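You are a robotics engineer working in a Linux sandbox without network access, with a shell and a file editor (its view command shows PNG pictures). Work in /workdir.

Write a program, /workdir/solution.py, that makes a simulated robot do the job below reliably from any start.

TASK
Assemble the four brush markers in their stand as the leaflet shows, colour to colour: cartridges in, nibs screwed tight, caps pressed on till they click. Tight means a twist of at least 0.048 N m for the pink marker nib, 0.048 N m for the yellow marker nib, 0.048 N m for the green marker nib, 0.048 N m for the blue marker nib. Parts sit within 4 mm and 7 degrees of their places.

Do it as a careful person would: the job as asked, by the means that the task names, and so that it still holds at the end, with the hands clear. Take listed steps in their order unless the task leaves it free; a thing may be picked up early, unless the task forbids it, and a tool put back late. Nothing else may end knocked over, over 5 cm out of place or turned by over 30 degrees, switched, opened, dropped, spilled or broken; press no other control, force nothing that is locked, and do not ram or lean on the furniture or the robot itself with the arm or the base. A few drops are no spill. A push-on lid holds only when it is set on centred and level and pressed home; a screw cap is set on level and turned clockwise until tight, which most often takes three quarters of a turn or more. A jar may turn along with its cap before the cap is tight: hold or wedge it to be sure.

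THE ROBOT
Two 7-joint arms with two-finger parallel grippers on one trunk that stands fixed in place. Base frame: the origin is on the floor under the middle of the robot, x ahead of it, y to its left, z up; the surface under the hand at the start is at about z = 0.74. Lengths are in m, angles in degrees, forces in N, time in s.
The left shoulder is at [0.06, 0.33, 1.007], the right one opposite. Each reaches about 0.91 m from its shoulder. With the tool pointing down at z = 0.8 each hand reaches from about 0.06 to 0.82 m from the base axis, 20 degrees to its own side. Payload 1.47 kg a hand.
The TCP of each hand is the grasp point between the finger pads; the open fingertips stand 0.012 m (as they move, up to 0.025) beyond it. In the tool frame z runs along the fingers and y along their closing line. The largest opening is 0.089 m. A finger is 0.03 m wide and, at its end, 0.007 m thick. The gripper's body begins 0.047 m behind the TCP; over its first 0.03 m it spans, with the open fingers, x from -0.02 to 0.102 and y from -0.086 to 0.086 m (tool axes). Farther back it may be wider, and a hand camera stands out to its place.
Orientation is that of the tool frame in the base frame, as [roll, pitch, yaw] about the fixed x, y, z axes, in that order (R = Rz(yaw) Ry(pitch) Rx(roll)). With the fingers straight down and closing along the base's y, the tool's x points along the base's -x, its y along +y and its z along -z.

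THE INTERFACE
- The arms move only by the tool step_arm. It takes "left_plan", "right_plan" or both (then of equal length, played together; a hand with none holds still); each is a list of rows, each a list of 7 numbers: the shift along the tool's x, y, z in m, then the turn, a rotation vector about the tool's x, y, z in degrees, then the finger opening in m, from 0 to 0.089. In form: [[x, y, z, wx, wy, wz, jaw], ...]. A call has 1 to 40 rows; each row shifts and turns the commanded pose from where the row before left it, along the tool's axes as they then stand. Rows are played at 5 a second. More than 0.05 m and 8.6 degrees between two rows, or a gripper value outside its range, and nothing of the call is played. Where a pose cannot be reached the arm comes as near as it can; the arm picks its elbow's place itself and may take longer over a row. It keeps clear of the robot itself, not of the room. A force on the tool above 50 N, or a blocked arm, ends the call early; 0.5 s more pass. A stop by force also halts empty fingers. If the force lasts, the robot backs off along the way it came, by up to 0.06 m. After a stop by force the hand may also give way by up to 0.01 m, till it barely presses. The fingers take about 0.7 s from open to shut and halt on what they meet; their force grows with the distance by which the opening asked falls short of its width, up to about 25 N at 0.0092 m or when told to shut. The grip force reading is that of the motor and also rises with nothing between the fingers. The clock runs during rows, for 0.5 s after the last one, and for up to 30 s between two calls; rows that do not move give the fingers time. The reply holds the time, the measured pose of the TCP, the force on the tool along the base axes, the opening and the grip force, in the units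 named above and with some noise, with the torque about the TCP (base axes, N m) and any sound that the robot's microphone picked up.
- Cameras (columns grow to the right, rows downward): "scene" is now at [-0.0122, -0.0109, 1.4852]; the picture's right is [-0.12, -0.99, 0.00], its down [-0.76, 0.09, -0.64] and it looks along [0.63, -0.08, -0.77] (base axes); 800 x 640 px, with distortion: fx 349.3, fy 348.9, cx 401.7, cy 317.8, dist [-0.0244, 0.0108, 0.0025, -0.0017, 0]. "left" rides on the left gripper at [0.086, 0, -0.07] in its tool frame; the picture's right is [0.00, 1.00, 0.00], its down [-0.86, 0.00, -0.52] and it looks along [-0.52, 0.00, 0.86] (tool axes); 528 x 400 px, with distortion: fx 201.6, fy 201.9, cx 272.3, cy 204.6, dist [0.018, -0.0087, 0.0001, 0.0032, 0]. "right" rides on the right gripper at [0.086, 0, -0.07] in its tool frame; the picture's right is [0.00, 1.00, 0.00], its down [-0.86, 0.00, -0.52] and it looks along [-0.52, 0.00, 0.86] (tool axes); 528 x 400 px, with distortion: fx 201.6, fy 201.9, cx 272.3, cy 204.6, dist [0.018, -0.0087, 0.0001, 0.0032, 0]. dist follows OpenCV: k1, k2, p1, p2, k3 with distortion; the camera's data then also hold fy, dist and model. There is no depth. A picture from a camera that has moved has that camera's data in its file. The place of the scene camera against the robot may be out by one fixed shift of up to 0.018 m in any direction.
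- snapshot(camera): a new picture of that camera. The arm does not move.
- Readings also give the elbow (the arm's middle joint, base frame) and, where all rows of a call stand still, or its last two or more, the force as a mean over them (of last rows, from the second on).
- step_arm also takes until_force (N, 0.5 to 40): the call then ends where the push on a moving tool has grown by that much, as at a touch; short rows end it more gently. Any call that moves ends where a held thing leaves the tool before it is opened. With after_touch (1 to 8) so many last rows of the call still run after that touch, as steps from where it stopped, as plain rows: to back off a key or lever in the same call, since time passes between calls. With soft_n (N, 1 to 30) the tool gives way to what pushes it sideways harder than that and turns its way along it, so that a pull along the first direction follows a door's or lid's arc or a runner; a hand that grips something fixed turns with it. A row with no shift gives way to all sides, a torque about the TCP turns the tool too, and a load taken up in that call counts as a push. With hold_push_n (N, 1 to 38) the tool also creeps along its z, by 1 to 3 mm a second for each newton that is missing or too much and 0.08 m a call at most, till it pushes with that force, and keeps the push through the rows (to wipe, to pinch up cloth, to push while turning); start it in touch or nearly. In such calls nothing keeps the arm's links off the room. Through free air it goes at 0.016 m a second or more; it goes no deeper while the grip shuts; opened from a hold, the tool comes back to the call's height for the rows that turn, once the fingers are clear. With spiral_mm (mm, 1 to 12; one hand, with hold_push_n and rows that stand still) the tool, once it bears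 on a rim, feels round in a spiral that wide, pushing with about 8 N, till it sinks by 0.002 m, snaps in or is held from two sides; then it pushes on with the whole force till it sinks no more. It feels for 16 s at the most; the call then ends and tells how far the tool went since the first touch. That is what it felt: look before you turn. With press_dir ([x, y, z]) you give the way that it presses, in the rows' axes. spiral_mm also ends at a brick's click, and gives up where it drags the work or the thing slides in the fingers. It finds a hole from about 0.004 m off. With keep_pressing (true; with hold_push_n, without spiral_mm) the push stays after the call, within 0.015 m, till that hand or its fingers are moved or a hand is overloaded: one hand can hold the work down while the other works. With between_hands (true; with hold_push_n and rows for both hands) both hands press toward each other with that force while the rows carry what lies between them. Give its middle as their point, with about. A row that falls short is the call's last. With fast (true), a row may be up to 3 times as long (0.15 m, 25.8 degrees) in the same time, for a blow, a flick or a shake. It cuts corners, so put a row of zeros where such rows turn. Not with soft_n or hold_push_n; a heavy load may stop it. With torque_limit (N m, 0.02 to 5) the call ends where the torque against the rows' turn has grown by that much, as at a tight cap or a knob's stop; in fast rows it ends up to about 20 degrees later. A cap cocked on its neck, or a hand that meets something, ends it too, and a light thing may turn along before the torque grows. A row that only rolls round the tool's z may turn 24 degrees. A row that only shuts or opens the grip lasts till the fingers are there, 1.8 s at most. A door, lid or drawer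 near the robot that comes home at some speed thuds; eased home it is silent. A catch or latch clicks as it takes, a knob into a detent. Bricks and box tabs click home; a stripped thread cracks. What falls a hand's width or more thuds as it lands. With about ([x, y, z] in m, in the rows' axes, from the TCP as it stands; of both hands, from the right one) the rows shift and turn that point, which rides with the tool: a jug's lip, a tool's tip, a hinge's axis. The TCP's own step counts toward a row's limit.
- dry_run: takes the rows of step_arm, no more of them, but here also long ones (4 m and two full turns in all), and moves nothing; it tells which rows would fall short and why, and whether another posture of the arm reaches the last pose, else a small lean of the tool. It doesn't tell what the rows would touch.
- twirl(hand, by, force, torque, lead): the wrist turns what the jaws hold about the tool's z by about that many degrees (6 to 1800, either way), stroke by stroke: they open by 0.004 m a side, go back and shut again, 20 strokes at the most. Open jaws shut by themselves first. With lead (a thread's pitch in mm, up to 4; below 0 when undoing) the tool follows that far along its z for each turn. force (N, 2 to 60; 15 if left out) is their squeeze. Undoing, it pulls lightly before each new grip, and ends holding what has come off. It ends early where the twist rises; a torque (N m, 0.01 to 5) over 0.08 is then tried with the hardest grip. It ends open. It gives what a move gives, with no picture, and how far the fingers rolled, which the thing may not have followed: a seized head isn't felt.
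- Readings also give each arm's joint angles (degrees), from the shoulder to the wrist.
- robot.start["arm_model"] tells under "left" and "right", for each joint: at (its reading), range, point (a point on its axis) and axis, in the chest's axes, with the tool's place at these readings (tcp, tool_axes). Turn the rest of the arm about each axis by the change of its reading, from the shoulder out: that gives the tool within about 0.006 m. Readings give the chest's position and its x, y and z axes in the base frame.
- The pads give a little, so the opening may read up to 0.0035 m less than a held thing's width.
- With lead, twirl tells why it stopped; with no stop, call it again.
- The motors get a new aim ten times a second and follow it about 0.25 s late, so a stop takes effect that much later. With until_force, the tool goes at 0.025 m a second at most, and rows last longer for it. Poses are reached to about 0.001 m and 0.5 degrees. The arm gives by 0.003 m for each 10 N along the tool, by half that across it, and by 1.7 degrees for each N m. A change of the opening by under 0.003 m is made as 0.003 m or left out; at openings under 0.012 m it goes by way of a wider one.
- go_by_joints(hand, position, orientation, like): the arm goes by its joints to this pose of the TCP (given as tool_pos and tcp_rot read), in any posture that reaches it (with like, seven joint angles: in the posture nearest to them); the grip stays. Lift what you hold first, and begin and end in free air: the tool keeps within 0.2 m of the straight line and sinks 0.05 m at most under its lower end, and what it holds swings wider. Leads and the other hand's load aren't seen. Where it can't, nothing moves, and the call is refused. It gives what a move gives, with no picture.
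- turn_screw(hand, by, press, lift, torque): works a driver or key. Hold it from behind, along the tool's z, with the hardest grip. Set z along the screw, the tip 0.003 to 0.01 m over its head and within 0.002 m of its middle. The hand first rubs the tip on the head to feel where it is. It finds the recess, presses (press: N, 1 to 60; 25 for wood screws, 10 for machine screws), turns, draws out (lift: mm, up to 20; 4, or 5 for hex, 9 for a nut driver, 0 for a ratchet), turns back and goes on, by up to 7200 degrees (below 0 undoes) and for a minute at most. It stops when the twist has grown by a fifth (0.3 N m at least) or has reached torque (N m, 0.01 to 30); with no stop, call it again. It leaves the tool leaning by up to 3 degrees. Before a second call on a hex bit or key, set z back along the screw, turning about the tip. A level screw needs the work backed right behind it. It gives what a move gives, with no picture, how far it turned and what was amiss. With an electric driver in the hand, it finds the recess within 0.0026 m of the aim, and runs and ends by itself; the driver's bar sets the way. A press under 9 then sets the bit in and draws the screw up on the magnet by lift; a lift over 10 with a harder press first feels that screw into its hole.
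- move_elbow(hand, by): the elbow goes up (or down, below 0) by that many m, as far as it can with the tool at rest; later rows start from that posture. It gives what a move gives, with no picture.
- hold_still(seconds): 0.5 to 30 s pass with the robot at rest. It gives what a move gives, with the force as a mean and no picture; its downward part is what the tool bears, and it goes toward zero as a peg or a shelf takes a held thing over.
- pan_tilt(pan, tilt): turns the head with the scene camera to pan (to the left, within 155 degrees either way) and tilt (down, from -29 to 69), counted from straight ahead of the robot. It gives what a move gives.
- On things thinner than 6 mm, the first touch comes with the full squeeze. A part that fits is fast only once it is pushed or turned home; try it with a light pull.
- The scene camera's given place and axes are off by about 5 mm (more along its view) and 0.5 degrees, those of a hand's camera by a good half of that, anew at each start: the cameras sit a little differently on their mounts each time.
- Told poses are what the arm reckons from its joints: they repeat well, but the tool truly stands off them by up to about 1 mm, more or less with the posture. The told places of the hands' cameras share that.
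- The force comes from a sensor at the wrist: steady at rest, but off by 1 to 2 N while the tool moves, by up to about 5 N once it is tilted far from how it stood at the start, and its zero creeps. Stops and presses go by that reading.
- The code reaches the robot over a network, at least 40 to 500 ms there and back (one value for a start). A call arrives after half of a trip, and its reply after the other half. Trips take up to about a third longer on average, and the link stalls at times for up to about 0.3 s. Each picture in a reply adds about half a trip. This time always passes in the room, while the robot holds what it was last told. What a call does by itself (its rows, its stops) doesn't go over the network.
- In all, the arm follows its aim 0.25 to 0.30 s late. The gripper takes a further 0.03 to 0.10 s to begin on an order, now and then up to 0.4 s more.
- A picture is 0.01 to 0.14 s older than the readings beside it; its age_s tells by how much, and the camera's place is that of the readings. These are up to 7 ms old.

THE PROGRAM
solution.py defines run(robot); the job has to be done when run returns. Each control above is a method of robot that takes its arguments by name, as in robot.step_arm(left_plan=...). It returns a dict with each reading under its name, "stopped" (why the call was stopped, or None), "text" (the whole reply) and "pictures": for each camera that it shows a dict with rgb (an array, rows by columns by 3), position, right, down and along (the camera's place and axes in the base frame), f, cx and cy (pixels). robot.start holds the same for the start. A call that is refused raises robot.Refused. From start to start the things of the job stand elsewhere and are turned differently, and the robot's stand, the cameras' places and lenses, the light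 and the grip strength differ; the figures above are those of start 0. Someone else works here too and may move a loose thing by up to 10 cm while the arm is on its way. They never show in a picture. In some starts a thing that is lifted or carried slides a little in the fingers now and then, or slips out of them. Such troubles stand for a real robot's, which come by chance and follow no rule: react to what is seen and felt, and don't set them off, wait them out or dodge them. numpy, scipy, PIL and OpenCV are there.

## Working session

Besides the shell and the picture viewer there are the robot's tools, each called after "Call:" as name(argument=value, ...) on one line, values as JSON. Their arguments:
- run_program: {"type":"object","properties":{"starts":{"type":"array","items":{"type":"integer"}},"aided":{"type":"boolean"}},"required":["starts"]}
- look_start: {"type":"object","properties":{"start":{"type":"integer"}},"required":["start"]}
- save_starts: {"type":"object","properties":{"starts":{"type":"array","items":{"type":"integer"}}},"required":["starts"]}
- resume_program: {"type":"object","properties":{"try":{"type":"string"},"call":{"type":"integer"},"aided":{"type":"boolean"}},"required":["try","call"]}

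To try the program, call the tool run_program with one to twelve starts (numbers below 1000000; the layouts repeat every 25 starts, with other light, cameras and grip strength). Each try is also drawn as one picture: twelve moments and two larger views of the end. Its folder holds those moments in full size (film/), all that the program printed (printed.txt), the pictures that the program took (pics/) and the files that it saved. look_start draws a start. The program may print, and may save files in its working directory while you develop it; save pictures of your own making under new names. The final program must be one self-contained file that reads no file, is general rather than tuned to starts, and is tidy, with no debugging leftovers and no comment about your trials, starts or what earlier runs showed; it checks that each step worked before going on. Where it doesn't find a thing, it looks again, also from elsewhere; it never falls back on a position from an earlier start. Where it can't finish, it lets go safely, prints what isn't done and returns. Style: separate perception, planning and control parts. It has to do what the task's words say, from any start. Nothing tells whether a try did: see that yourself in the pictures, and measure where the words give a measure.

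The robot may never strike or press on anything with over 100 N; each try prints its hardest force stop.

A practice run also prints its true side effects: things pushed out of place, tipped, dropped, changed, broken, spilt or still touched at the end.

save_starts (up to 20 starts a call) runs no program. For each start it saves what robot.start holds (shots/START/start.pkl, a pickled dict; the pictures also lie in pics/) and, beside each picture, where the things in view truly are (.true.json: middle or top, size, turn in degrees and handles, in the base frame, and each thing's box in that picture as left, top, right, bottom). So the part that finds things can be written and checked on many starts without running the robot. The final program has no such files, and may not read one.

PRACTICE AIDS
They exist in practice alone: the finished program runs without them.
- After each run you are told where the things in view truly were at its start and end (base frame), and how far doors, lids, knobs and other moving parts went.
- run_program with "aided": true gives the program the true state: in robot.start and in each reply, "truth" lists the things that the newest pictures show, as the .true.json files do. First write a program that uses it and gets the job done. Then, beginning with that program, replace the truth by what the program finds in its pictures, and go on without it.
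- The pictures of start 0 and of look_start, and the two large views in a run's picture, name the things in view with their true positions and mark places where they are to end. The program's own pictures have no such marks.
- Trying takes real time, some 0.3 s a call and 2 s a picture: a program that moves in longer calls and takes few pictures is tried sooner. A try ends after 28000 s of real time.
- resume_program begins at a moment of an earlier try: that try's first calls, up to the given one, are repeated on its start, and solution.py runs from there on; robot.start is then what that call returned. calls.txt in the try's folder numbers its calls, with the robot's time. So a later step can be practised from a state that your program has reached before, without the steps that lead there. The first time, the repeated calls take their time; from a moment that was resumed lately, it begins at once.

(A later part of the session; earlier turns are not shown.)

Call:
run_program(starts=[412,413,414,415,416,417,418,419,420,421,422,423])

```text
start 412: the program ran to its end; ended at 1705 s after 1091 calls; force stops 0; side effects: none; picture: runs/041_start412/film.png
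truly, at the start (base frame, m): marker stand middle [0.631, -0.016, 0.759], turned -103.0 degrees; pink marker barrel middle [0.708, 0.335, 0.785], turned -90.0 degrees; pink ink cartridge middle [0.593, 0.275, 0.775], turned -90.0 degrees; yellow marker barrel middle [0.708, 0.215, 0.785], turned -90.0 degrees; yellow ink cartridge middle [0.593, 0.335, 0.775], turned -90.0 degrees; green marker barrel middle [0.708, 0.395, 0.785], turned -90.0 degrees; green ink cartridge middle [0.593, 0.215, 0.775], turned -90.0 degrees; blue marker barrel middle [0.708, 0.275, 0.785], turned -90.0 degrees; blue ink cartridge middle [0.593, 0.395, 0.775], turned -90.0 degrees; pink marker nib middle [0.724, -0.285, 0.759], turned 114.0 degrees; pink marker cap middle [0.732, -0.331, 0.759], turned 97.0 degrees; yellow marker nib middle [0.587, -0.244, 0.778], turned -94.0 degrees; yellow marker cap middle [0.655, -0.439, 0.759], turned -67.0 degrees; green marker nib middle [0.668, -0.383, 0.759], turned -11.0 degrees; green marker cap middle [0.623, -0.282, 0.759], turned 89.0 degrees; blue marker nib middle [0.742, -0.432, 0.759], turned 164.0 degrees
truly, at the end (base frame, m): marker stand middle [0.631, -0.016, 0.759], turned -103.0 degrees; pink marker barrel middle [0.66, 0.077, 0.793], turned -113.0 degrees; yellow marker barrel middle [0.647, 0.014, 0.793], turned -111.0 degrees; green marker barrel middle [0.632, -0.048, 0.793], turned -133.0 degrees; blue marker barrel middle [0.618, -0.111, 0.793], turned -137.0 degrees; pink marker nib middle [0.66, 0.077, 0.858], turned 169.0 degrees; pink marker cap middle [0.66, 0.077, 0.876], turned 149.0 degrees; yellow marker nib middle [0.647, 0.014, 0.858], turned -144.0 degrees; yellow marker cap middle [0.647, 0.014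, 0.876], turned 148.0 degrees; green marker nib middle [0.632, -0.048, 0.858], turned 85.0 degrees; green marker cap middle [0.632, -0.048, 0.876], turned 135.0 degrees; blue marker nib middle [0.618, -0.111, 0.858], turned -129.0 degrees; blue marker cap middle [0.618, -0.111, 0.876], turned -77.0 degrees
All four markers are assembled.

start 413: the program ran to its end; ended at 1930 s after 1140 calls; force stops 0; side effects: none; picture: runs/041_start413/film.png
truly, at the start (base frame, m): marker stand middle [0.556, 0.027, 0.759], turned -85.0 degrees; pink marker barrel middle [0.608, 0.385, 0.785], turned -90.0 degrees; pink ink cartridge middle [0.493, 0.325, 0.775], turned -90.0 degrees; yellow marker barrel middle [0.608, 0.265, 0.785], turned -90.0 degrees; yellow ink cartridge middle [0.493, 0.385, 0.775], turned -90.0 degrees; green marker barrel middle [0.608, 0.445, 0.785], turned -90.0 degrees; green ink cartridge middle [0.493, 0.265, 0.775], turned -90.0 degrees; blue marker barrel middle [0.608, 0.325, 0.785], turned -90.0 degrees; blue ink cartridge middle [0.493, 0.445, 0.775], turned -90.0 degrees; pink marker nib middle [0.436, -0.259, 0.759], turned -69.0 degrees; pink marker cap middle [0.442, -0.311, 0.759], turned -106.0 degrees; yellow marker nib middle [0.659, -0.34, 0.759], turned -92.0 degrees; yellow marker cap middle [0.52, -0.216, 0.759], turned -44.0 degrees; green marker nib middle [0.499, -0.367, 0.759], turned 21.0 degrees; green marker cap middle [0.657, -0.264, 0.759], turned -42.0 degrees; blue marker nib middle [0.542, -0.338, 0.759], turned -69.0 degrees
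truly, at the end (base frame, m): marker stand middle [0.556, 0.027, 0.759], turned -85.0 degrees; pink marker barrel middle [0.555, 0.124, 0.793], turned -125.0 degrees; yellow marker barrel middle [0.561, 0.06, 0.793], turned -109.0 degrees; green marker barrel middle [0.567, -0.003, 0.793], turned -105.0 degrees; blue marker barrel middle [0.573, -0.068, 0.793], turned -121.0 degrees; pink marker nib middle [0.555, 0.124, 0.858], turned 170.0 degrees; pink marker cap middle [0.555, 0.124, 0.876], turned 179.0 degrees; yellow marker nib middle [0.561, 0.06, 0.858], turned 160.0 degrees; yellow marker cap middle [0.561, 0.06, 0.876], turned -169.0 degrees; green marker nib middle [0.567, -0.003, 0.858], turned -91.0 degrees; green marker cap middle [0.567, -0.003, 0.876], turned -163.0 degrees; blue marker nib middle [0.573, -0.068, 0.858], turned -69.0 degrees; blue marker cap middle [0.573, -0.068, 0.876], turned -90.0 degrees; barrel board middle [0.553, 0.355, 0.75], turned -90.0 degrees; nib board middle [0.537, -0.257, 0.748], turned -91.0 degrees
Setback at 'cap set on', green: the green cap is no longer where it was.
All four markers are assembled.

start 414: the program ran to its end; ended at 1888 s after 1117 calls; force stops 0; side effects: none; picture: runs/041_start414/film.png
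truly, at the start (base frame, m): marker stand middle [0.554, 0.031, 0.759], turned -94.0 degrees; pink marker barrel middle [0.608, 0.385, 0.785], turned -90.0 degrees; pink ink cartridge middle [0.493, 0.325, 0.775], turned -90.0 degrees; yellow marker barrel middle [0.608, 0.265, 0.785], turned -90.0 degrees; yellow ink cartridge middle [0.493, 0.385, 0.775], turned -90.0 degrees; green marker barrel middle [0.608, 0.445, 0.785], turned -90.0 degrees; green ink cartridge middle [0.493, 0.265, 0.775], turned -90.0 degrees; blue marker barrel middle [0.608, 0.325, 0.785], turned -90.0 degrees; blue ink cartridge middle [0.493, 0.445, 0.775], turned -90.0 degrees; pink marker nib middle [0.567, -0.295, 0.759], turned -143.0 degrees; pink marker cap middle [0.458, -0.344, 0.759], turned 126.0 degrees; yellow marker nib middle [0.575, -0.199, 0.759], turned -109.0 degrees; yellow marker cap middle [0.459, -0.284, 0.759], turned 140.0 degrees; green marker nib middle [0.681, -0.218, 0.759], turned -30.0 degrees; green marker cap middle [0.693, -0.318, 0.759], turned -36.0 degrees; blue marker nib middle [0.612, -0.276, 0.759], turned 72.0 degrees
truly, at the end (base frame, m): marker stand middle [0.554, 0.031, 0.759], turned -94.0 degrees; pink marker barrel middle [0.568, 0.126, 0.793], turned -128.0 degrees; yellow marker barrel middle [0.564, 0.062, 0.793], turned -110.0 degrees; green marker barrel middle [0.56, -0.002, 0.793], turned -116.0 degrees; blue marker barrel middle [0.556, -0.066, 0.793], turned -127.0 degrees; pink marker nib middle [0.568, 0.126, 0.858], turned 178.0 degrees; pink marker cap middle [0.568, 0.126, 0.876], turned -179.0 degrees; yellow marker nib middle [0.564, 0.062, 0.858], turned 159.0 degrees; yellow marker cap middle [0.564, 0.062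, 0.876], turned 171.0 degrees; green marker nib middle [0.56, -0.002, 0.858], turned 149.0 degrees; green marker cap middle [0.56, -0.002, 0.876], turned -99.0 degrees; blue marker nib middle [0.556, -0.066, 0.858], turned -92.0 degrees; blue marker cap middle [0.556, -0.066, 0.876], turned -89.0 degrees; barrel board middle [0.553, 0.355, 0.75], turned -90.0 degrees; nib board middle [0.566, -0.271, 0.748], turned -91.0 degrees
All four markers are assembled.

start 415: the program ran to its end; ended at 1565 s after 1129 calls; force stops 0; side effects: none; picture: runs/041_start415/film.png
truly, at the start (base frame, m): marker stand middle [0.668, -0.005, 0.759], turned -90.0 degrees; pink marker barrel middle [0.708, 0.335, 0.785], turned -90.0 degrees; pink ink cartridge middle [0.593, 0.275, 0.775], turned -90.0 degrees; yellow marker barrel middle [0.708, 0.215, 0.785], turned -90.0 degrees; yellow ink cartridge middle [0.593, 0.335, 0.775], turned -90.0 degrees; green marker barrel middle [0.708, 0.395, 0.785], turned -90.0 degrees; green ink cartridge middle [0.593, 0.215, 0.775], turned -90.0 degrees; blue marker barrel middle [0.708, 0.275, 0.785], turned -90.0 degrees; blue ink cartridge middle [0.593, 0.395, 0.775], turned -90.0 degrees; pink marker nib middle [0.552, -0.314, 0.759], turned -91.0 degrees; pink marker cap middle [0.562, -0.379, 0.759], turned -136.0 degrees; yellow marker nib middle [0.575, -0.247, 0.759], turned -147.0 degrees; yellow marker cap middle [0.643, -0.392, 0.759], turned 113.0 degrees; green marker nib middle [0.764, -0.235, 0.759], turned -113.0 degrees; green marker cap middle [0.78, -0.392, 0.759], turned -4.0 degrees; blue marker nib middle [0.587, -0.313, 0.759], turned -95.0 degrees
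truly, at the end (base frame, m): marker stand middle [0.668, -0.005, 0.759], turned -90.0 degrees; pink marker barrel middle [0.676, 0.091, 0.793], turned -115.0 degrees; yellow marker barrel middle [0.676, 0.027, 0.793], turned -108.0 degrees; green marker barrel middle [0.676, -0.037, 0.793], turned -161.0 degrees; blue marker barrel middle [0.676, -0.101, 0.793], turned -149.0 degrees; pink marker nib middle [0.676, 0.091, 0.858], turned -175.0 degrees; pink marker cap middle [0.676, 0.091, 0.876], turned 175.0 degrees; yellow marker nib middle [0.676, 0.027, 0.858], turned -137.0 degrees; yellow marker cap middle [0.676, 0.027, 0.876], turned 170.0 degrees; green marker nib middle [0.676, -0.037, 0.858], turned 162.0 degrees; green marker cap middle [0.676, -0.037, 0.876], turned -91.0 degrees; blue marker nib middle [0.676, -0.101, 0.858], turned 164.0 degrees; blue marker cap middle [0.676, -0.101, 0.876], turned -110.0 degrees
Setback at 'cap set on', pink: the pink cap slipped out of the fingers.
All four markers are assembled.

start 416: the program ran to its end; ended at 2380 s after 1796 calls; force stops 0; side effects: none; picture: runs/041_start416/film.png
truly, at the start (base frame, m): marker stand middle [0.547, -0.114, 0.759], turned -90.0 degrees; pink marker barrel middle [0.608, 0.235, 0.785], turned -90.0 degrees; pink ink cartridge middle [0.493, 0.175, 0.775], turned -90.0 degrees; yellow marker barrel middle [0.608, 0.115, 0.785], turned -90.0 degrees; yellow ink cartridge middle [0.493, 0.235, 0.775], turned -90.0 degrees; green marker barrel middle [0.608, 0.295, 0.785], turned -90.0 degrees; green ink cartridge middle [0.493, 0.115, 0.775], turned -90.0 degrees; blue marker barrel middle [0.608, 0.175, 0.785], turned -90.0 degrees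; blue ink cartridge middle [0.493, 0.295, 0.775], turned -90.0 degrees; pink marker nib middle [0.651, -0.423, 0.759], turned 149.0 degrees; pink marker cap middle [0.542, -0.432, 0.759], turned 26.0 degrees; yellow marker nib middle [0.527, -0.391, 0.759], turned -99.0 degrees; yellow marker cap middle [0.667, -0.469, 0.759], turned 81.0 degrees; green marker nib middle [0.65, -0.53, 0.759], turned -96.0 degrees; green marker cap middle [0.483, -0.512, 0.759], turned 118.0 degrees; blue marker nib middle [0.54, -0.521, 0.759], turned 35.0 degrees
truly, at the end (base frame, m): marker stand middle [0.547, -0.114, 0.759], turned -90.0 degrees; pink marker barrel middle [0.554, -0.018, 0.793], turned -125.0 degrees; yellow marker barrel middle [0.554, -0.082, 0.793], turned -145.0 degrees; green marker barrel middle [0.555, -0.146, 0.793], turned -145.0 degrees; blue marker barrel middle [0.555, -0.21, 0.793], turned -155.0 degrees; pink marker nib middle [0.554, -0.018, 0.858], turned -55.0 degrees; pink marker cap middle [0.554, -0.018, 0.876], turned 151.0 degrees; yellow marker nib middle [0.554, -0.082, 0.858], turned 7.0 degrees; yellow marker cap middle [0.554, -0.082, 0.876], turned 168.0 degrees; green marker nib middle [0.555, -0.146, 0.858], turned -90.0 degrees; green marker cap middle [0.555, -0.146, 0.876], turned -114.0 degrees; blue marker nib middle [0.556, -0.21, 0.858], turned -100.0 degrees; blue marker cap middle [0.556, -0.21, 0.876], turned -109.0 degrees; nib board middle [0.553, -0.413, 0.748], turned -86.0 degrees
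Setback at 'nib screwed tight', yellow: the yellow marker is no longer where it was.
Setback at 'nib screwed tight', yellow: the yellow marker is no longer where it was.
Setback at 'nib screwed tight', yellow: the fingers met something beside the yellow marker.
The yellow marker looks 2 steps done, not 3.
Setback at 'nib set on', yellow: the yellow nib is no longer where it was.
Setback at 'nib set on', yellow: the fingers met something beside the yellow nib.
Setback at 'nib set on', yellow: the yellow nib is no longer where it was.
Setback at 'nib set on', yellow: the yellow nib is no longer where it was.
Setback at 'nib set on', yellow: the yellow nib is no longer where it was.
Setback at 'nib set on', yellow: the yellow nib has slid in the fingers.
Setback at 'cap set on', yellow: the yellow cap is no longer where it was.
All four markers are assembled.

start 417: the program ran to its end; ended at 1964 s after 1113 calls; force stops 0; side effects: none; picture: runs/041_start417/film.png
truly, at the start (base frame, m): marker stand middle [0.637, -0.031, 0.759], turned -98.0 degrees; pink marker barrel middle [0.708, 0.335, 0.785], turned -90.0 degrees; pink ink cartridge middle [0.593, 0.275, 0.775], turned -90.0 degrees; yellow marker barrel middle [0.708, 0.215, 0.785], turned -90.0 degrees; yellow ink cartridge middle [0.593, 0.335, 0.775], turned -90.0 degrees; green marker barrel middle [0.708, 0.395, 0.785], turned -90.0 degrees; green ink cartridge middle [0.593, 0.215, 0.775], turned -90.0 degrees; blue marker barrel middle [0.708, 0.275, 0.785], turned -90.0 degrees; blue ink cartridge middle [0.593, 0.395, 0.775], turned -90.0 degrees; pink marker nib middle [0.733, -0.301, 0.759], turned 30.0 degrees; pink marker cap middle [0.642, -0.273, 0.759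], turned -1.0 degrees; yellow marker nib middle [0.537, -0.299, 0.759], turned -126.0 degrees; yellow marker cap middle [0.651, -0.343, 0.759], turned 36.0 degrees; green marker nib middle [0.748, -0.513, 0.749], turned -50.0 degrees; green marker cap middle [0.748, -0.351, 0.759], turned -24.0 degrees; blue marker nib middle [0.581, -0.402, 0.759], turned 45.0 degrees
truly, at the end (base frame, m): marker stand middle [0.637, -0.031, 0.759], turned -98.0 degrees; pink marker barrel middle [0.658, 0.063, 0.793], turned -123.0 degrees; yellow marker barrel middle [0.649, -0.001, 0.793], turned -107.0 degrees; green marker barrel middle [0.64, -0.064, 0.793], turned -132.0 degrees; blue marker barrel middle [0.631, -0.127, 0.793], turned -172.0 degrees; pink marker nib middle [0.658, 0.063, 0.858], turned 176.0 degrees; pink marker cap middle [0.658, 0.063, 0.876], turned -83.0 degrees; yellow marker nib middle [0.649, -0.001, 0.858], turned 169.0 degrees; yellow marker cap middle [0.649, -0.001, 0.876], turned -180.0 degrees; green marker nib middle [0.64, -0.064, 0.858], turned 67.0 degrees; green marker cap middle [0.64, -0.064, 0.876], turned -75.0 degrees; blue marker nib middle [0.631, -0.127, 0.858], turned -92.0 degrees; blue marker cap middle [0.631, -0.127, 0.876], turned 98.0 degrees
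All four markers are assembled.

start 418: the program ran to its end; ended at 1618 s after 1137 calls; force stops 0; side effects: none; picture: runs/041_start418/film.png
truly, at the start (base frame, m): marker stand middle [0.593, 0.023, 0.759], turned -86.0 degrees; pink marker barrel middle [0.658, 0.385, 0.785], turned -90.0 degrees; pink ink cartridge middle [0.543, 0.325, 0.775], turned -90.0 degrees; yellow marker barrel middle [0.658, 0.265, 0.785], turned -90.0 degrees; yellow ink cartridge middle [0.543, 0.385, 0.775], turned -90.0 degrees; green marker barrel middle [0.658, 0.445, 0.785], turned -90.0 degrees; green ink cartridge middle [0.543, 0.265, 0.775], turned -90.0 degrees; blue marker barrel middle [0.658, 0.325, 0.785], turned -90.0 degrees; blue ink cartridge middle [0.543, 0.445, 0.775], turned -90.0 degrees; pink marker nib middle [0.622, -0.192, 0.759], turned -174.0 degrees; pink marker cap middle [0.644, -0.316, 0.759], turned -169.0 degrees; yellow marker nib middle [0.621, -0.262, 0.759], turned 166.0 degrees; yellow marker cap middle [0.72, -0.251, 0.759], turned -145.0 degrees; green marker nib middle [0.59, -0.384, 0.759], turned -177.0 degrees; green marker cap middle [0.732, -0.381, 0.759], turned 148.0 degrees; blue marker nib middle [0.514, -0.369, 0.759], turned 107.0 degrees
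truly, at the end (base frame, m): marker stand middle [0.593, 0.023, 0.759], turned -86.0 degrees; pink marker barrel middle [0.594, 0.12, 0.793], turned -120.0 degrees; yellow marker barrel middle [0.598, 0.056, 0.793], turned -112.0 degrees; green marker barrel middle [0.603, -0.008, 0.793], turned -136.0 degrees; blue marker barrel middle [0.607, -0.072, 0.793], turned -122.0 degrees; pink marker nib middle [0.594, 0.12, 0.858], turned 170.0 degrees; pink marker cap middle [0.594, 0.12, 0.876], turned -166.0 degrees; yellow marker nib middle [0.598, 0.056, 0.858], turned 158.0 degrees; yellow marker cap middle [0.598, 0.056, 0.876], turned 169.0 degrees; green marker nib middle [0.603, -0.008, 0.858], turned -58.0 degrees; green marker cap middle [0.603, -0.008, 0.876], turned 151.0 degrees; blue marker nib middle [0.607, -0.072, 0.858], turned -109.0 degrees; blue marker cap middle [0.607, -0.072, 0.876], turned -79.0 degrees; barrel board middle [0.603, 0.355, 0.75], turned -90.0 degrees
Setback at 'nib set on', green: the green nib is no longer where it was.
All four markers are assembled.

start 419: the program ran to its end; ended at 1867 s after 1076 calls; force stops 0; side effects: none; picture: runs/041_start419/film.png
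truly, at the start (base frame, m): marker stand middle [0.534, 0.022, 0.759], turned -88.0 degrees; pink marker barrel middle [0.608, 0.385, 0.785], turned -90.0 degrees; pink ink cartridge middle [0.493, 0.325, 0.775], turned -90.0 degrees; yellow marker barrel middle [0.608, 0.265, 0.785], turned -90.0 degrees; yellow ink cartridge middle [0.493, 0.385, 0.775], turned -90.0 degrees; green marker barrel middle [0.608, 0.445, 0.785], turned -90.0 degrees; green ink cartridge middle [0.493, 0.265, 0.775], turned -90.0 degrees; blue marker barrel middle [0.608, 0.325, 0.785], turned -90.0 degrees; blue ink cartridge middle [0.493, 0.445, 0.775], turned -90.0 degrees; pink marker nib middle [0.669, -0.29, 0.759], turned -158.0 degrees; pink marker cap middle [0.435, -0.275, 0.759], turned 105.0 degrees; yellow marker nib middle [0.646, -0.203, 0.759], turned -135.0 degrees; yellow marker cap middle [0.446, -0.198, 0.759], turned 80.0 degrees; green marker nib middle [0.584, -0.31, 0.759], turned 162.0 degrees; green marker cap middle [0.569, -0.177, 0.759], turned -171.0 degrees; blue marker nib middle [0.593, -0.379, 0.759], turned -55.0 degrees
truly, at the end (base frame, m): marker stand middle [0.534, 0.022, 0.759], turned -88.0 degrees; pink marker barrel middle [0.54, 0.118, 0.793], turned -124.0 degrees; yellow marker barrel middle [0.542, 0.055, 0.793], turned -121.0 degrees; green marker barrel middle [0.543, -0.009, 0.793], turned -123.0 degrees; blue marker barrel middle [0.545, -0.074, 0.793], turned -98.0 degrees; pink marker nib middle [0.54, 0.118, 0.858], turned 161.0 degrees; pink marker cap middle [0.54, 0.118, 0.876], turned 154.0 degrees; yellow marker nib middle [0.542, 0.055, 0.858], turned 159.0 degrees; yellow marker cap middle [0.542, 0.055, 0.876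], turned 160.0 degrees; green marker nib middle [0.543, -0.009, 0.858], turned 173.0 degrees; green marker cap middle [0.543, -0.009, 0.876], turned 150.0 degrees; blue marker nib middle [0.545, -0.074, 0.858], turned 133.0 degrees; blue marker cap middle [0.545, -0.074, 0.876], turned 171.0 degrees; barrel board middle [0.553, 0.355, 0.75], turned -90.0 degrees; nib board middle [0.542, -0.259, 0.748], turned -90.0 degrees
All four markers are assembled.

start 420: the program ran to its end; ended at 1950 s after 1138 calls; force stops 0; side effects: none; picture: runs/041_start420/film.png
truly, at the start (base frame, m): marker stand middle [0.536, -0.03, 0.759], turned -99.0 degrees; pink marker barrel middle [0.608, 0.335, 0.785], turned -90.0 degrees; pink ink cartridge middle [0.493, 0.275, 0.775], turned -90.0 degrees; yellow marker barrel middle [0.608, 0.215, 0.785], turned -90.0 degrees; yellow ink cartridge middle [0.493, 0.335, 0.775], turned -90.0 degrees; green marker barrel middle [0.608, 0.395, 0.785], turned -90.0 degrees; green ink cartridge middle [0.493, 0.215, 0.775], turned -90.0 degrees; blue marker barrel middle [0.608, 0.275, 0.785], turned -90.0 degrees; blue ink cartridge middle [0.493, 0.395, 0.775], turned -90.0 degrees; pink marker nib middle [0.656, -0.411, 0.759], turned 120.0 degrees; pink marker cap middle [0.691, -0.263, 0.759], turned -163.0 degrees; yellow marker nib middle [0.515, -0.271, 0.759], turned 169.0 degrees; yellow marker cap middle [0.665, -0.372, 0.759], turned -107.0 degrees; green marker nib middle [0.558, -0.433, 0.759], turned 45.0 degrees; green marker cap middle [0.476, -0.278, 0.759], turned 155.0 degrees; blue marker nib middle [0.538, -0.23, 0.759], turned -159.0 degrees
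truly, at the end (base frame, m): marker stand middle [0.536, -0.03, 0.759], turned -98.0 degrees; pink marker barrel middle [0.558, 0.064, 0.793], turned -128.0 degrees; yellow marker barrel middle [0.549, 0.001, 0.793], turned -112.0 degrees; green marker barrel middle [0.539, -0.062, 0.793], turned -108.0 degrees; blue marker barrel middle [0.53, -0.126, 0.793], turned -120.0 degrees; pink marker nib middle [0.558, 0.064, 0.858], turned 156.0 degrees; pink marker cap middle [0.558, 0.064, 0.876], turned 161.0 degrees; yellow marker nib middle [0.549, 0.001, 0.858], turned 116.0 degrees; yellow marker cap middle [0.549, 0.001, 0.876], turned 136.0 degrees; green marker nib middle [0.539, -0.062, 0.858], turned 138.0 degrees; green marker cap middle [0.539, -0.062, 0.876], turned -109.0 degrees; blue marker nib middle [0.53, -0.126, 0.858], turned 144.0 degrees; blue marker cap middle [0.53, -0.126, 0.876], turned -37.0 degrees; nib board middle [0.553, -0.315, 0.748], turned -90.0 degrees; barrel board middle [0.553, 0.305, 0.75], turned -90.0 degrees
Setback at 'nib set on', yellow: the fingers met something beside the yellow nib.
All four markers are assembled.

start 421: the program ran to its end; ended at 1630 s after 1157 calls; force stops 0; side effects: none; picture: runs/041_start421/film.png
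truly, at the start (base frame, m): marker stand middle [0.544, -0.057, 0.759], turned -89.0 degrees; pink marker barrel middle [0.608, 0.285, 0.785], turned -90.0 degrees; pink ink cartridge middle [0.493, 0.225, 0.775], turned -90.0 degrees; yellow marker barrel middle [0.608, 0.165, 0.785], turned -90.0 degrees; yellow ink cartridge middle [0.493, 0.285, 0.775], turned -90.0 degrees; green marker barrel middle [0.608, 0.345, 0.785], turned -90.0 degrees; green ink cartridge middle [0.493, 0.165, 0.775], turned -90.0 degrees; blue marker barrel middle [0.608, 0.225, 0.785], turned -90.0 degrees; blue ink cartridge middle [0.493, 0.345, 0.775], turned -90.0 degrees; pink marker nib middle [0.559, -0.403, 0.759], turned 85.0 degrees; pink marker cap middle [0.549, -0.358, 0.759], turned -92.0 degrees; yellow marker nib middle [0.441, -0.431, 0.759], turned 32.0 degrees; yellow marker cap middle [0.545, -0.286, 0.759], turned 153.0 degrees; green marker nib middle [0.513, -0.415, 0.759], turned 51.0 degrees; green marker cap middle [0.652, -0.357, 0.759], turned 24.0 degrees; blue marker nib middle [0.494, -0.48, 0.759], turned 71.0 degrees
truly, at the end (base frame, m): marker stand middle [0.544, -0.057, 0.759], turned -89.0 degrees; pink marker barrel middle [0.55, 0.039, 0.793], turned -125.0 degrees; yellow marker barrel middle [0.552, -0.025, 0.793], turned -121.0 degrees; green marker barrel middle [0.553, -0.089, 0.793], turned -161.0 degrees; blue marker barrel middle [0.554, -0.153, 0.793], turned -160.0 degrees; pink marker nib middle [0.55, 0.039, 0.858], turned 161.0 degrees; pink marker cap middle [0.55, 0.039, 0.876], turned 174.0 degrees; yellow marker nib middle [0.552, -0.025, 0.858], turned 148.0 degrees; yellow marker cap middle [0.552, -0.025, 0.876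], turned 158.0 degrees; green marker nib middle [0.553, -0.089, 0.858], turned -101.0 degrees; green marker cap middle [0.553, -0.089, 0.876], turned -167.0 degrees; blue marker nib middle [0.554, -0.153, 0.858], turned -111.0 degrees; blue marker cap middle [0.554, -0.153, 0.876], turned -72.0 degrees; nib board middle [0.543, -0.359, 0.748], turned -92.0 degrees; barrel board middle [0.552, 0.255, 0.75], turned -90.0 degrees
All four markers are assembled.

start 422: the program ran to its end; ended at 1808 s after 1229 calls; force stops 0; side effects: none; picture: runs/041_start422/film.png
truly, at the start (base frame, m): marker stand middle [0.549, 0.035, 0.759], turned -90.0 degrees; pink marker barrel middle [0.608, 0.385, 0.785], turned -90.0 degrees; pink ink cartridge middle [0.493, 0.325, 0.775], turned -90.0 degrees; yellow marker barrel middle [0.608, 0.265, 0.785], turned -90.0 degrees; yellow ink cartridge middle [0.493, 0.385, 0.775], turned -90.0 degrees; green marker barrel middle [0.608, 0.445, 0.785], turned -90.0 degrees; green ink cartridge middle [0.493, 0.265, 0.775], turned -90.0 degrees; blue marker barrel middle [0.608, 0.325, 0.785], turned -90.0 degrees; blue ink cartridge middle [0.493, 0.445, 0.775], turned -90.0 degrees; pink marker nib middle [0.671, -0.2, 0.759], turned 158.0 degrees; pink marker cap middle [0.568, -0.252, 0.759], turned -174.0 degrees; yellow marker nib middle [0.45, -0.265, 0.759], turned -162.0 degrees; yellow marker cap middle [0.591, -0.386, 0.759], turned -114.0 degrees; green marker nib middle [0.445, -0.37, 0.759], turned 14.0 degrees; green marker cap middle [0.519, -0.191, 0.759], turned -148.0 degrees; blue marker nib middle [0.562, -0.326, 0.759], turned -26.0 degrees
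truly, at the end (base frame, m): marker stand middle [0.549, 0.035, 0.759], turned -90.0 degrees; pink marker barrel middle [0.557, 0.131, 0.793], turned -124.0 degrees; yellow marker barrel middle [0.557, 0.067, 0.793], turned -118.0 degrees; green marker barrel middle [0.557, 0.003, 0.793], turned -119.0 degrees; blue marker barrel middle [0.557, -0.061, 0.793], turned -123.0 degrees; pink marker nib middle [0.557, 0.131, 0.858], turned -137.0 degrees; pink marker cap middle [0.557, 0.131, 0.876], turned 93.0 degrees; yellow marker nib middle [0.557, 0.067, 0.858], turned -178.0 degrees; yellow marker cap middle [0.557, 0.067, 0.876], turned 170.0 degrees; green marker nib middle [0.557, 0.003, 0.858], turned -102.0 degrees; green marker cap middle [0.557, 0.003, 0.876], turned -100.0 degrees; blue marker nib middle [0.557, -0.061, 0.858], turned 145.0 degrees; blue marker cap middle [0.557, -0.061, 0.876], turned -88.0 degrees; barrel board middle [0.553, 0.355, 0.75], turned -90.0 degrees; nib board middle [0.555, -0.257, 0.748], turned -92.0 degrees
Setback at 'nib set on', pink: the pink nib is no longer where it was.
Setback at 'cap set on', pink: the pink cap has slid in the fingers.
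All four markers are assembled.

start 423: the program ran to its end; ended at 1707 s after 1158 calls; force stops 0; side effects: none; picture: runs/041_start423/film.png
truly, at the start (base frame, m): marker stand middle [0.673, -0.007, 0.759], turned -90.0 degrees; pink marker barrel middle [0.758, 0.335, 0.785], turned -90.0 degrees; pink ink cartridge middle [0.643, 0.275, 0.775], turned -90.0 degrees; yellow marker barrel middle [0.758, 0.215, 0.785], turned -90.0 degrees; yellow ink cartridge middle [0.643, 0.335, 0.775], turned -90.0 degrees; green marker barrel middle [0.758, 0.395, 0.785], turned -90.0 degrees; green ink cartridge middle [0.643, 0.215, 0.775], turned -90.0 degrees; blue marker barrel middle [0.758, 0.275, 0.785], turned -90.0 degrees; blue ink cartridge middle [0.643, 0.395, 0.775], turned -90.0 degrees; pink marker nib middle [0.656, -0.305, 0.759], turned -168.0 degrees; pink marker cap middle [0.687, -0.395, 0.759], turned -165.0 degrees; yellow marker nib middle [0.743, -0.25, 0.759], turned -156.0 degrees; yellow marker cap middle [0.812, -0.397, 0.759], turned -31.0 degrees; green marker nib middle [0.699, -0.351, 0.759], turned -179.0 degrees; green marker cap middle [0.804, -0.314, 0.759], turned 80.0 degrees; blue marker nib middle [0.723, -0.431, 0.759], turned 26.0 degrees
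truly, at the end (base frame, m): marker stand middle [0.673, -0.007, 0.759], turned -90.0 degrees; pink marker barrel middle [0.68, 0.089, 0.793], turned -114.0 degrees; yellow marker barrel middle [0.68, 0.025, 0.793], turned -121.0 degrees; green marker barrel middle [0.68, -0.039, 0.793], turned -145.0 degrees; blue marker barrel middle [0.681, -0.103, 0.793], turned -142.0 degrees; pink marker nib middle [0.68, 0.089, 0.858], turned 171.0 degrees; pink marker cap middle [0.68, 0.089, 0.876], turned -149.0 degrees; yellow marker nib middle [0.68, 0.025, 0.858], turned 158.0 degrees; yellow marker cap middle [0.68, 0.025, 0.876], turned -168.0 degrees; green marker nib middle [0.68, -0.039, 0.858], turned 157.0 degrees; green marker cap middle [0.68, -0.039, 0.876], turned 144.0 degrees; blue marker nib middle [0.681, -0.103, 0.858], turned -102.0 degrees; blue marker cap middle [0.681, -0.103, 0.876], turned -82.0 degrees
Setback at 'cap set on', blue: the blue cap is no longer where it was.
All four markers are assembled.
```

View /workdir/runs/041_start416/film.png

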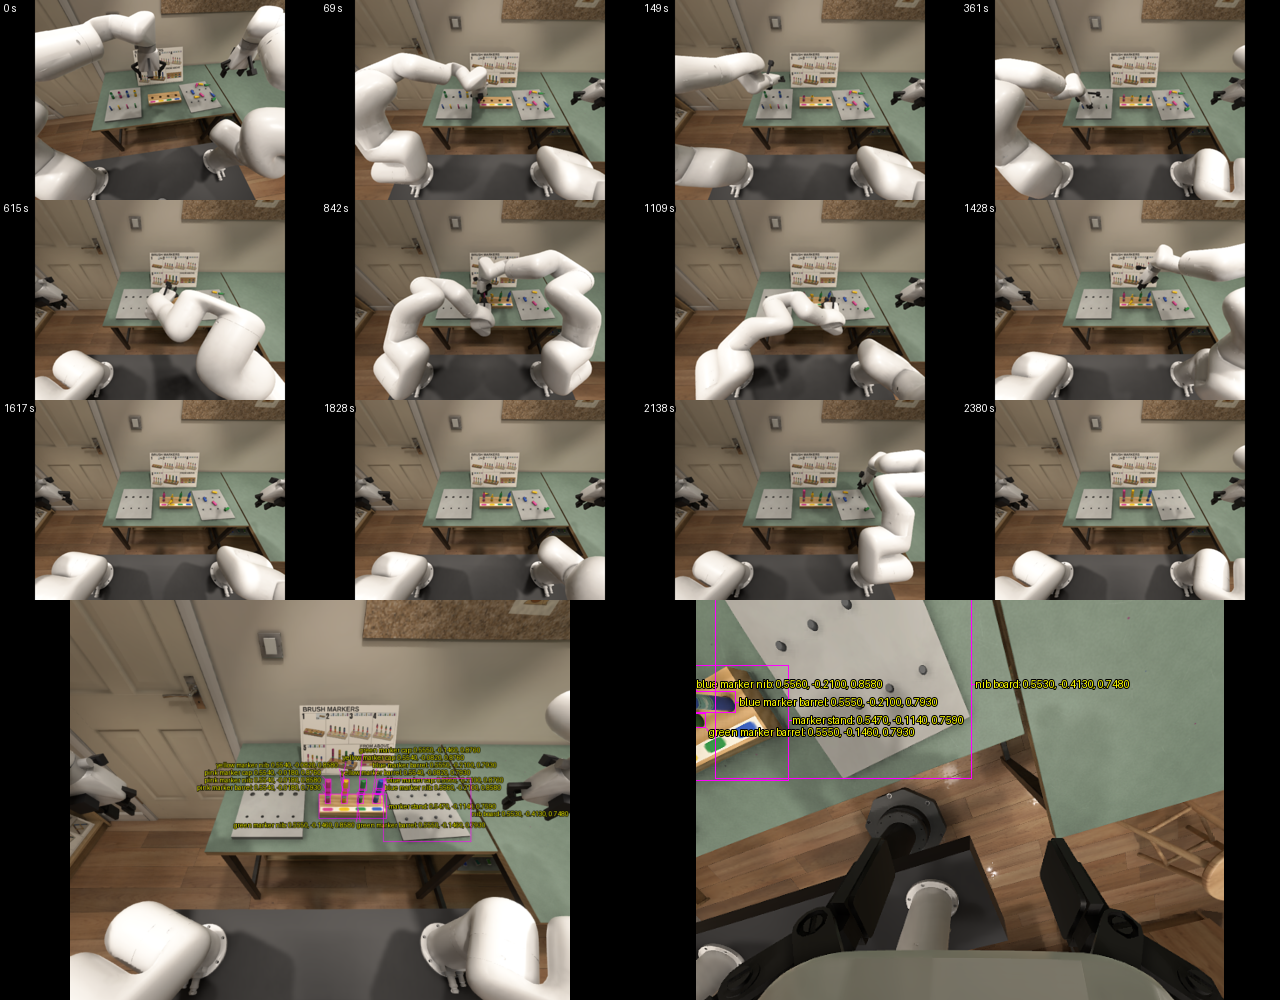

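```bash
cd /workdir/runs/041_start416; ls; head -5 calls.txt; ls pics | grep png | sort -n | tr '\n' ' '; echo; grep -n scene calls.txt | head -30
```

```text
calls.txt
film
film.png
pics
printed.txt
solution.py
1 1.6 s go_by_joints
2 3.2 s go_by_joints
3 4.7 s go_by_joints
4 6.3 s go_by_joints
5 7.8 s go_by_joints
000_left.png 000_right.png 000_scene.png 011_scene.png 016_right.png 019_right.png 026_left.png 030_left.png 036_left.png 039_left.png 048_left.png 064_left.png 067_left.png 084_left.png 088_left.png 098_left.png 114_left.png 117_left.png 138_left.png 141_left.png 149_left.png 165_left.png 168_left.png 184_left.png 188_left.png 196_left.png 210_left.png 213_left.png 232_right.png 235_right.png 250_left.png 254_left.png 261_left.png 274_left.png 277_left.png 294_left.png 298_left.png 305_left.png 319_left.png 322_left.png 336_left.png 339_left.png 346_left.png 361_left.png 364_left.png 380_left.png 383_left.png 390_left.png 408_left.png 411_left.png 427_right.png 430_right.png 436_right.png 439_right.png 447_right.png 461_right.png 464_right.png 481_right.png 484_right.png 494_right.png 509_right.png 512_right.png 529_right.png 532_right.png 540_right.png 558_right.png 561_right.png 578_right.png 581_right.png 589_right.png 603_right.png 607_right.png 625_right.png 628_right.png 644_left.png 656_right.png 659_right.png 730_left.png 737_scene.png 745_right.png 748_right.png 760_left.png 767_scene.png 772_right.png 775_right.png 790_left.png 803_right.png 806_right.png 875_left.png 888_right.png 891_right.png 944_left.png 956_scene.png 964_right.png 967_right.png 973_right.png 976_right.png 982_right.png 985_right.png 992_right.png 995_right.png 1001_right.png 1004_right.png 1007_right.png 1010_right.png 1017_right.png 1020_right.png 1027_left.png 1030_left.png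 1035_right.png 1038_right.png 1043_right.png 1046_right.png 1054_right.png 1061_scene.png 1069_right.png 1072_right.png 1076_right.png 1079_right.png 1085_right.png 1088_right.png 1092_right.png 1095_right.png 1101_left.png 1104_left.png 1110_right.png 1113_right.png 1118_right.png 1121_right.png 1130_right.png 1140_scene.png 1146_right.png 1149_right.png 1152_right.png 1155_right.png 1161_right.png 1164_right.png 1168_right.png 1171_right.png 1176_left.png 1179_left.png 1184_right.png 1187_right.png 1192_right.png 1195_right.png 1205_right.png 1210_scene.png 1218_right.png 1221_right.png 1225_right.png 1228_right.png 1234_right.png 1237_right.png 1241_right.png 1244_right.png 1250_left.png 1253_left.png 1259_right.png 1262_right.png 1267_right.png 1270_right.png 1278_right.png 1286_scene.png 1294_right.png 1297_right.png 1301_right.png 1304_right.png 1310_right.png 1313_right.png 1317_right.png 1320_right.png 1326_left.png 1329_left.png 1335_right.png 1338_right.png 1343_right.png 1346_right.png 1355_right.png 1361_scene.png 1370_right.png 1373_right.png 1377_right.png 1380_right.png 1386_right.png 1389_right.png 1393_right.png 1396_right.png 1402_left.png 1405_left.png 1411_right.png 1414_right.png 1419_right.png 1422_right.png 1430_right.png 1443_right.png 1446_right.png 1463_scene.png 1471_right.png 1474_right.png 1481_right.png 1484_right.png 1491_right.png 1507_right.png 1510_right.png 1524_right.png 1527_right.png 1539_left.png 1552_right.png 1555_right.png 1614_right.png 1617_right.png 1623_right.png 1626_right.png 1637_right.png 1651_right.png 1654_right.png 1671_right.png 1674_right.png 1682_right.png 1688_scene.png 1697_right.png 1700_right.png 1706_right.png 1709_right.png 1716_right.png 1733_right.png 1736_right.png 1753_right.png 1756_right.png 1764_right.png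 1781_right.png 1784_right.png 1802_right.png 1805_right.png 1813_right.png 1830_right.png 1833_right.png 1853_right.png 1856_right.png 1859_right.png 1862_right.png 
```

```bash
cd /workdir/runs/041_start416/pics; python3 - <<'E'
import cv2,numpy as np
names=['529_right','730_left','745_right','760_left','944_left','964_right','1043_right','1054_right','1130_right']
ims=[]
for n in names:
    im=cv2.imread(n+'.png'); cv2.putText(im,n,(5,20),0,.7,(255,255,255),2); ims.append(im)
cv2.imwrite('/workdir/dev/m.png',np.vstack([np.hstack(ims[i:i+3]) for i in (0,3,6)]))
E
cat 730_left.json | head -c 900
```

```text
{"position": [0.4774, -0.0814, 1.0142], "right": [-0.0017, -1.0, -0.0036], "down": [-0.5888, 0.0039, -0.8083], "along": [0.8083, 0.0008, -0.5888], "f": 201.6, "cx": 272.3, "cy": 204.6, "fy": 201.9, "dist": [0.018, -0.0087, 0.0001, 0.0032, 0], "model": "radial", "age_s": 0.024}
```

View /workdir/dev/m.png

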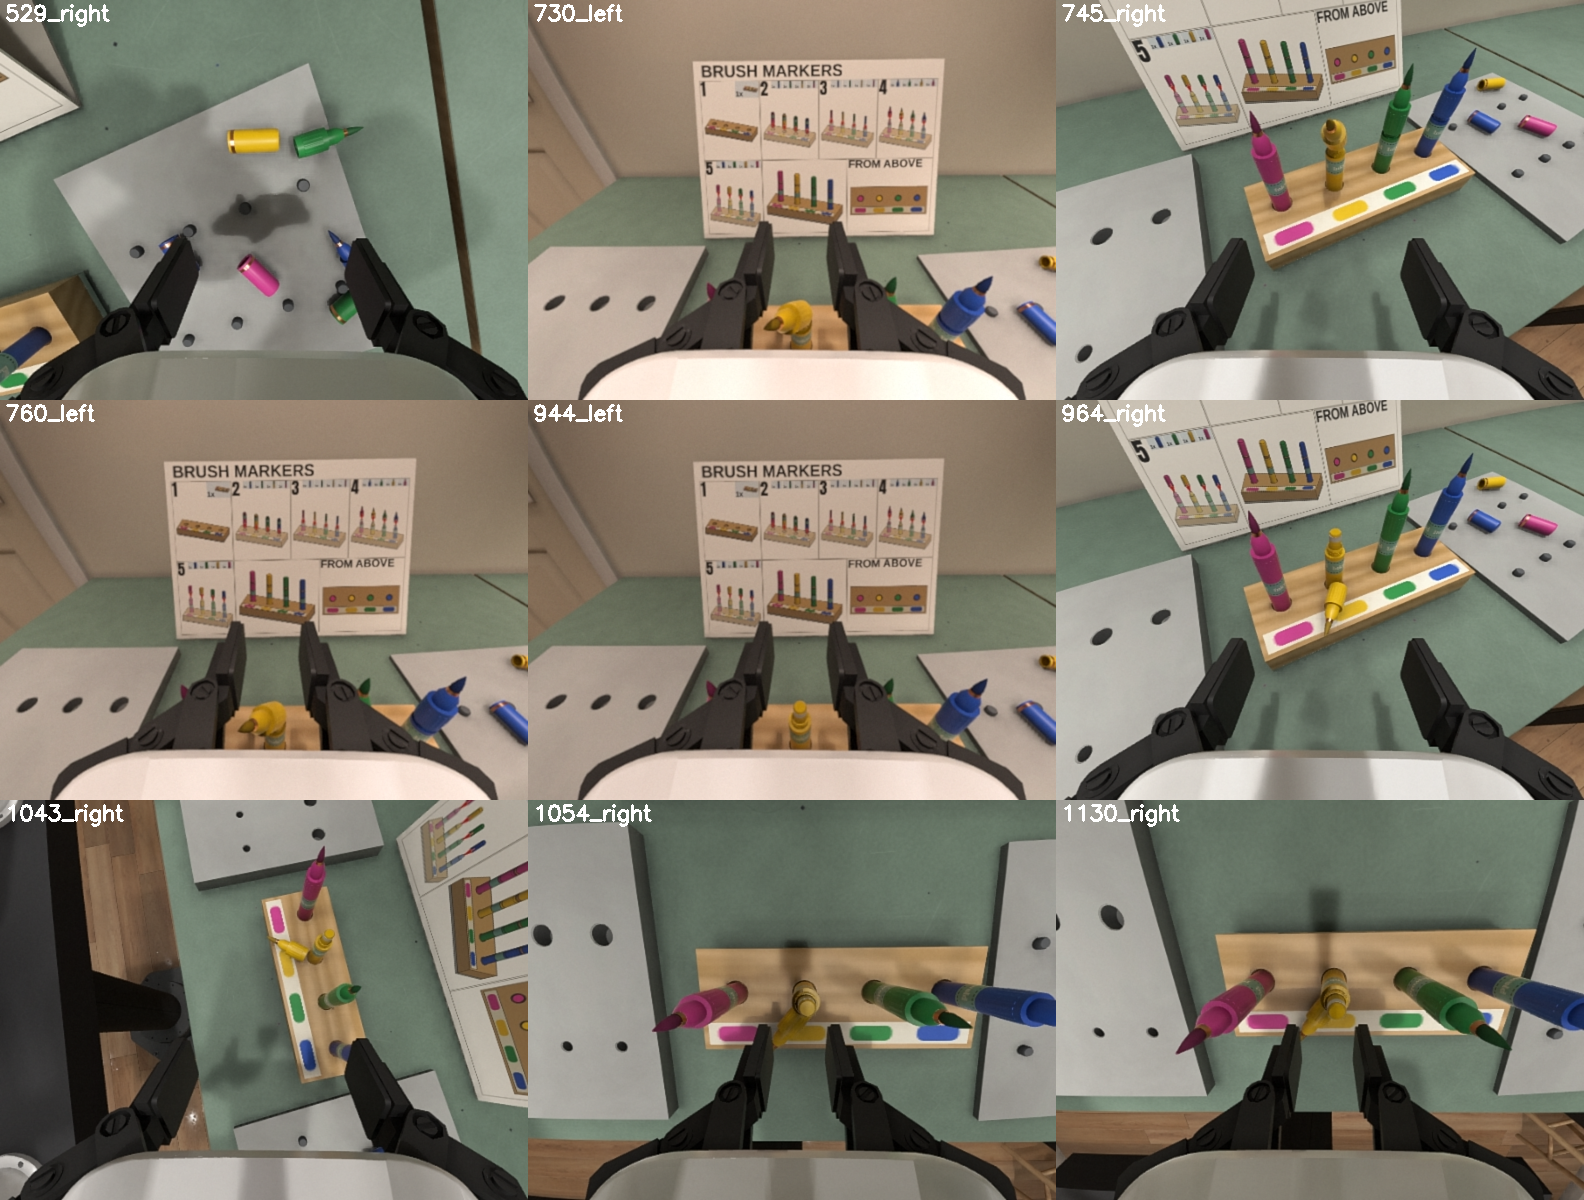

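```bash
cd /workdir/runs/041_start416/pics; python3 - <<'E'
import cv2,numpy as np
names=['481_right','494_right','509_right','512_right','461_right','558_right','625_right','628_right','875_left']
ims=[]
for n in names:
    im=cv2.imread(n+'.png'); cv2.putText(im,n,(5,20),0,.7,(255,255,255),2); ims.append(im)
cv2.imwrite('/workdir/dev/m.png',np.vstack([np.hstack(ims[i:i+3]) for i in (0,3,6)]))
E
sed -n '460,476p;510,526p;558,574p' ../calls.txt | cut -c1-150
```

```text
460 599.8 s step_arm
461 599.9 s snapshot
462 601.5 s step_arm
463 602.5 s step_arm
464 602.6 s snapshot
465 604.6 s step_arm
466 607.6 s step_arm
467 608.6 s step_arm
468 609.6 s step_arm
469 610.4 s step_arm
470 611.6 s step_arm
471 612.8 s step_arm
472 613.8 s step_arm
473 615.2 s step_arm
474 616.6 s step_arm
475 618.0 s go_by_joints
476 619.4 s go_by_joints
510 664.2 s step_arm
511 664.2 s snapshot
512 666.2 s step_arm
513 669.2 s step_arm
514 670.2 s step_arm
515 671.3 s step_arm
516 672.1 s step_arm
517 673.4 s step_arm
518 674.6 s step_arm
519 675.6 s step_arm
520 677.0 s step_arm
521 678.4 s step_arm
522 679.7 s go_by_joints
523 681.0 s go_by_joints
524 682.5 s go_by_joints
525 683.9 s go_by_joints
526 684.9 s step_arm
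558 726.0 s step_arm
559 727.0 s step_arm
560 727.8 s step_arm
561 729.2 s step_arm
562 730.4 s step_arm
563 731.4 s step_arm
564 732.8 s step_arm
565 734.3 s step_arm
566 735.9 s go_by_joints
567 737.3 s go_by_joints
568 738.8 s go_by_joints
569 740.2 s go_by_joints
570 741.6 s go_by_joints
571 743.1 s go_by_joints
572 744.1 s step_arm
573 744.2 s snapshot
574 745.4 s step_arm
```

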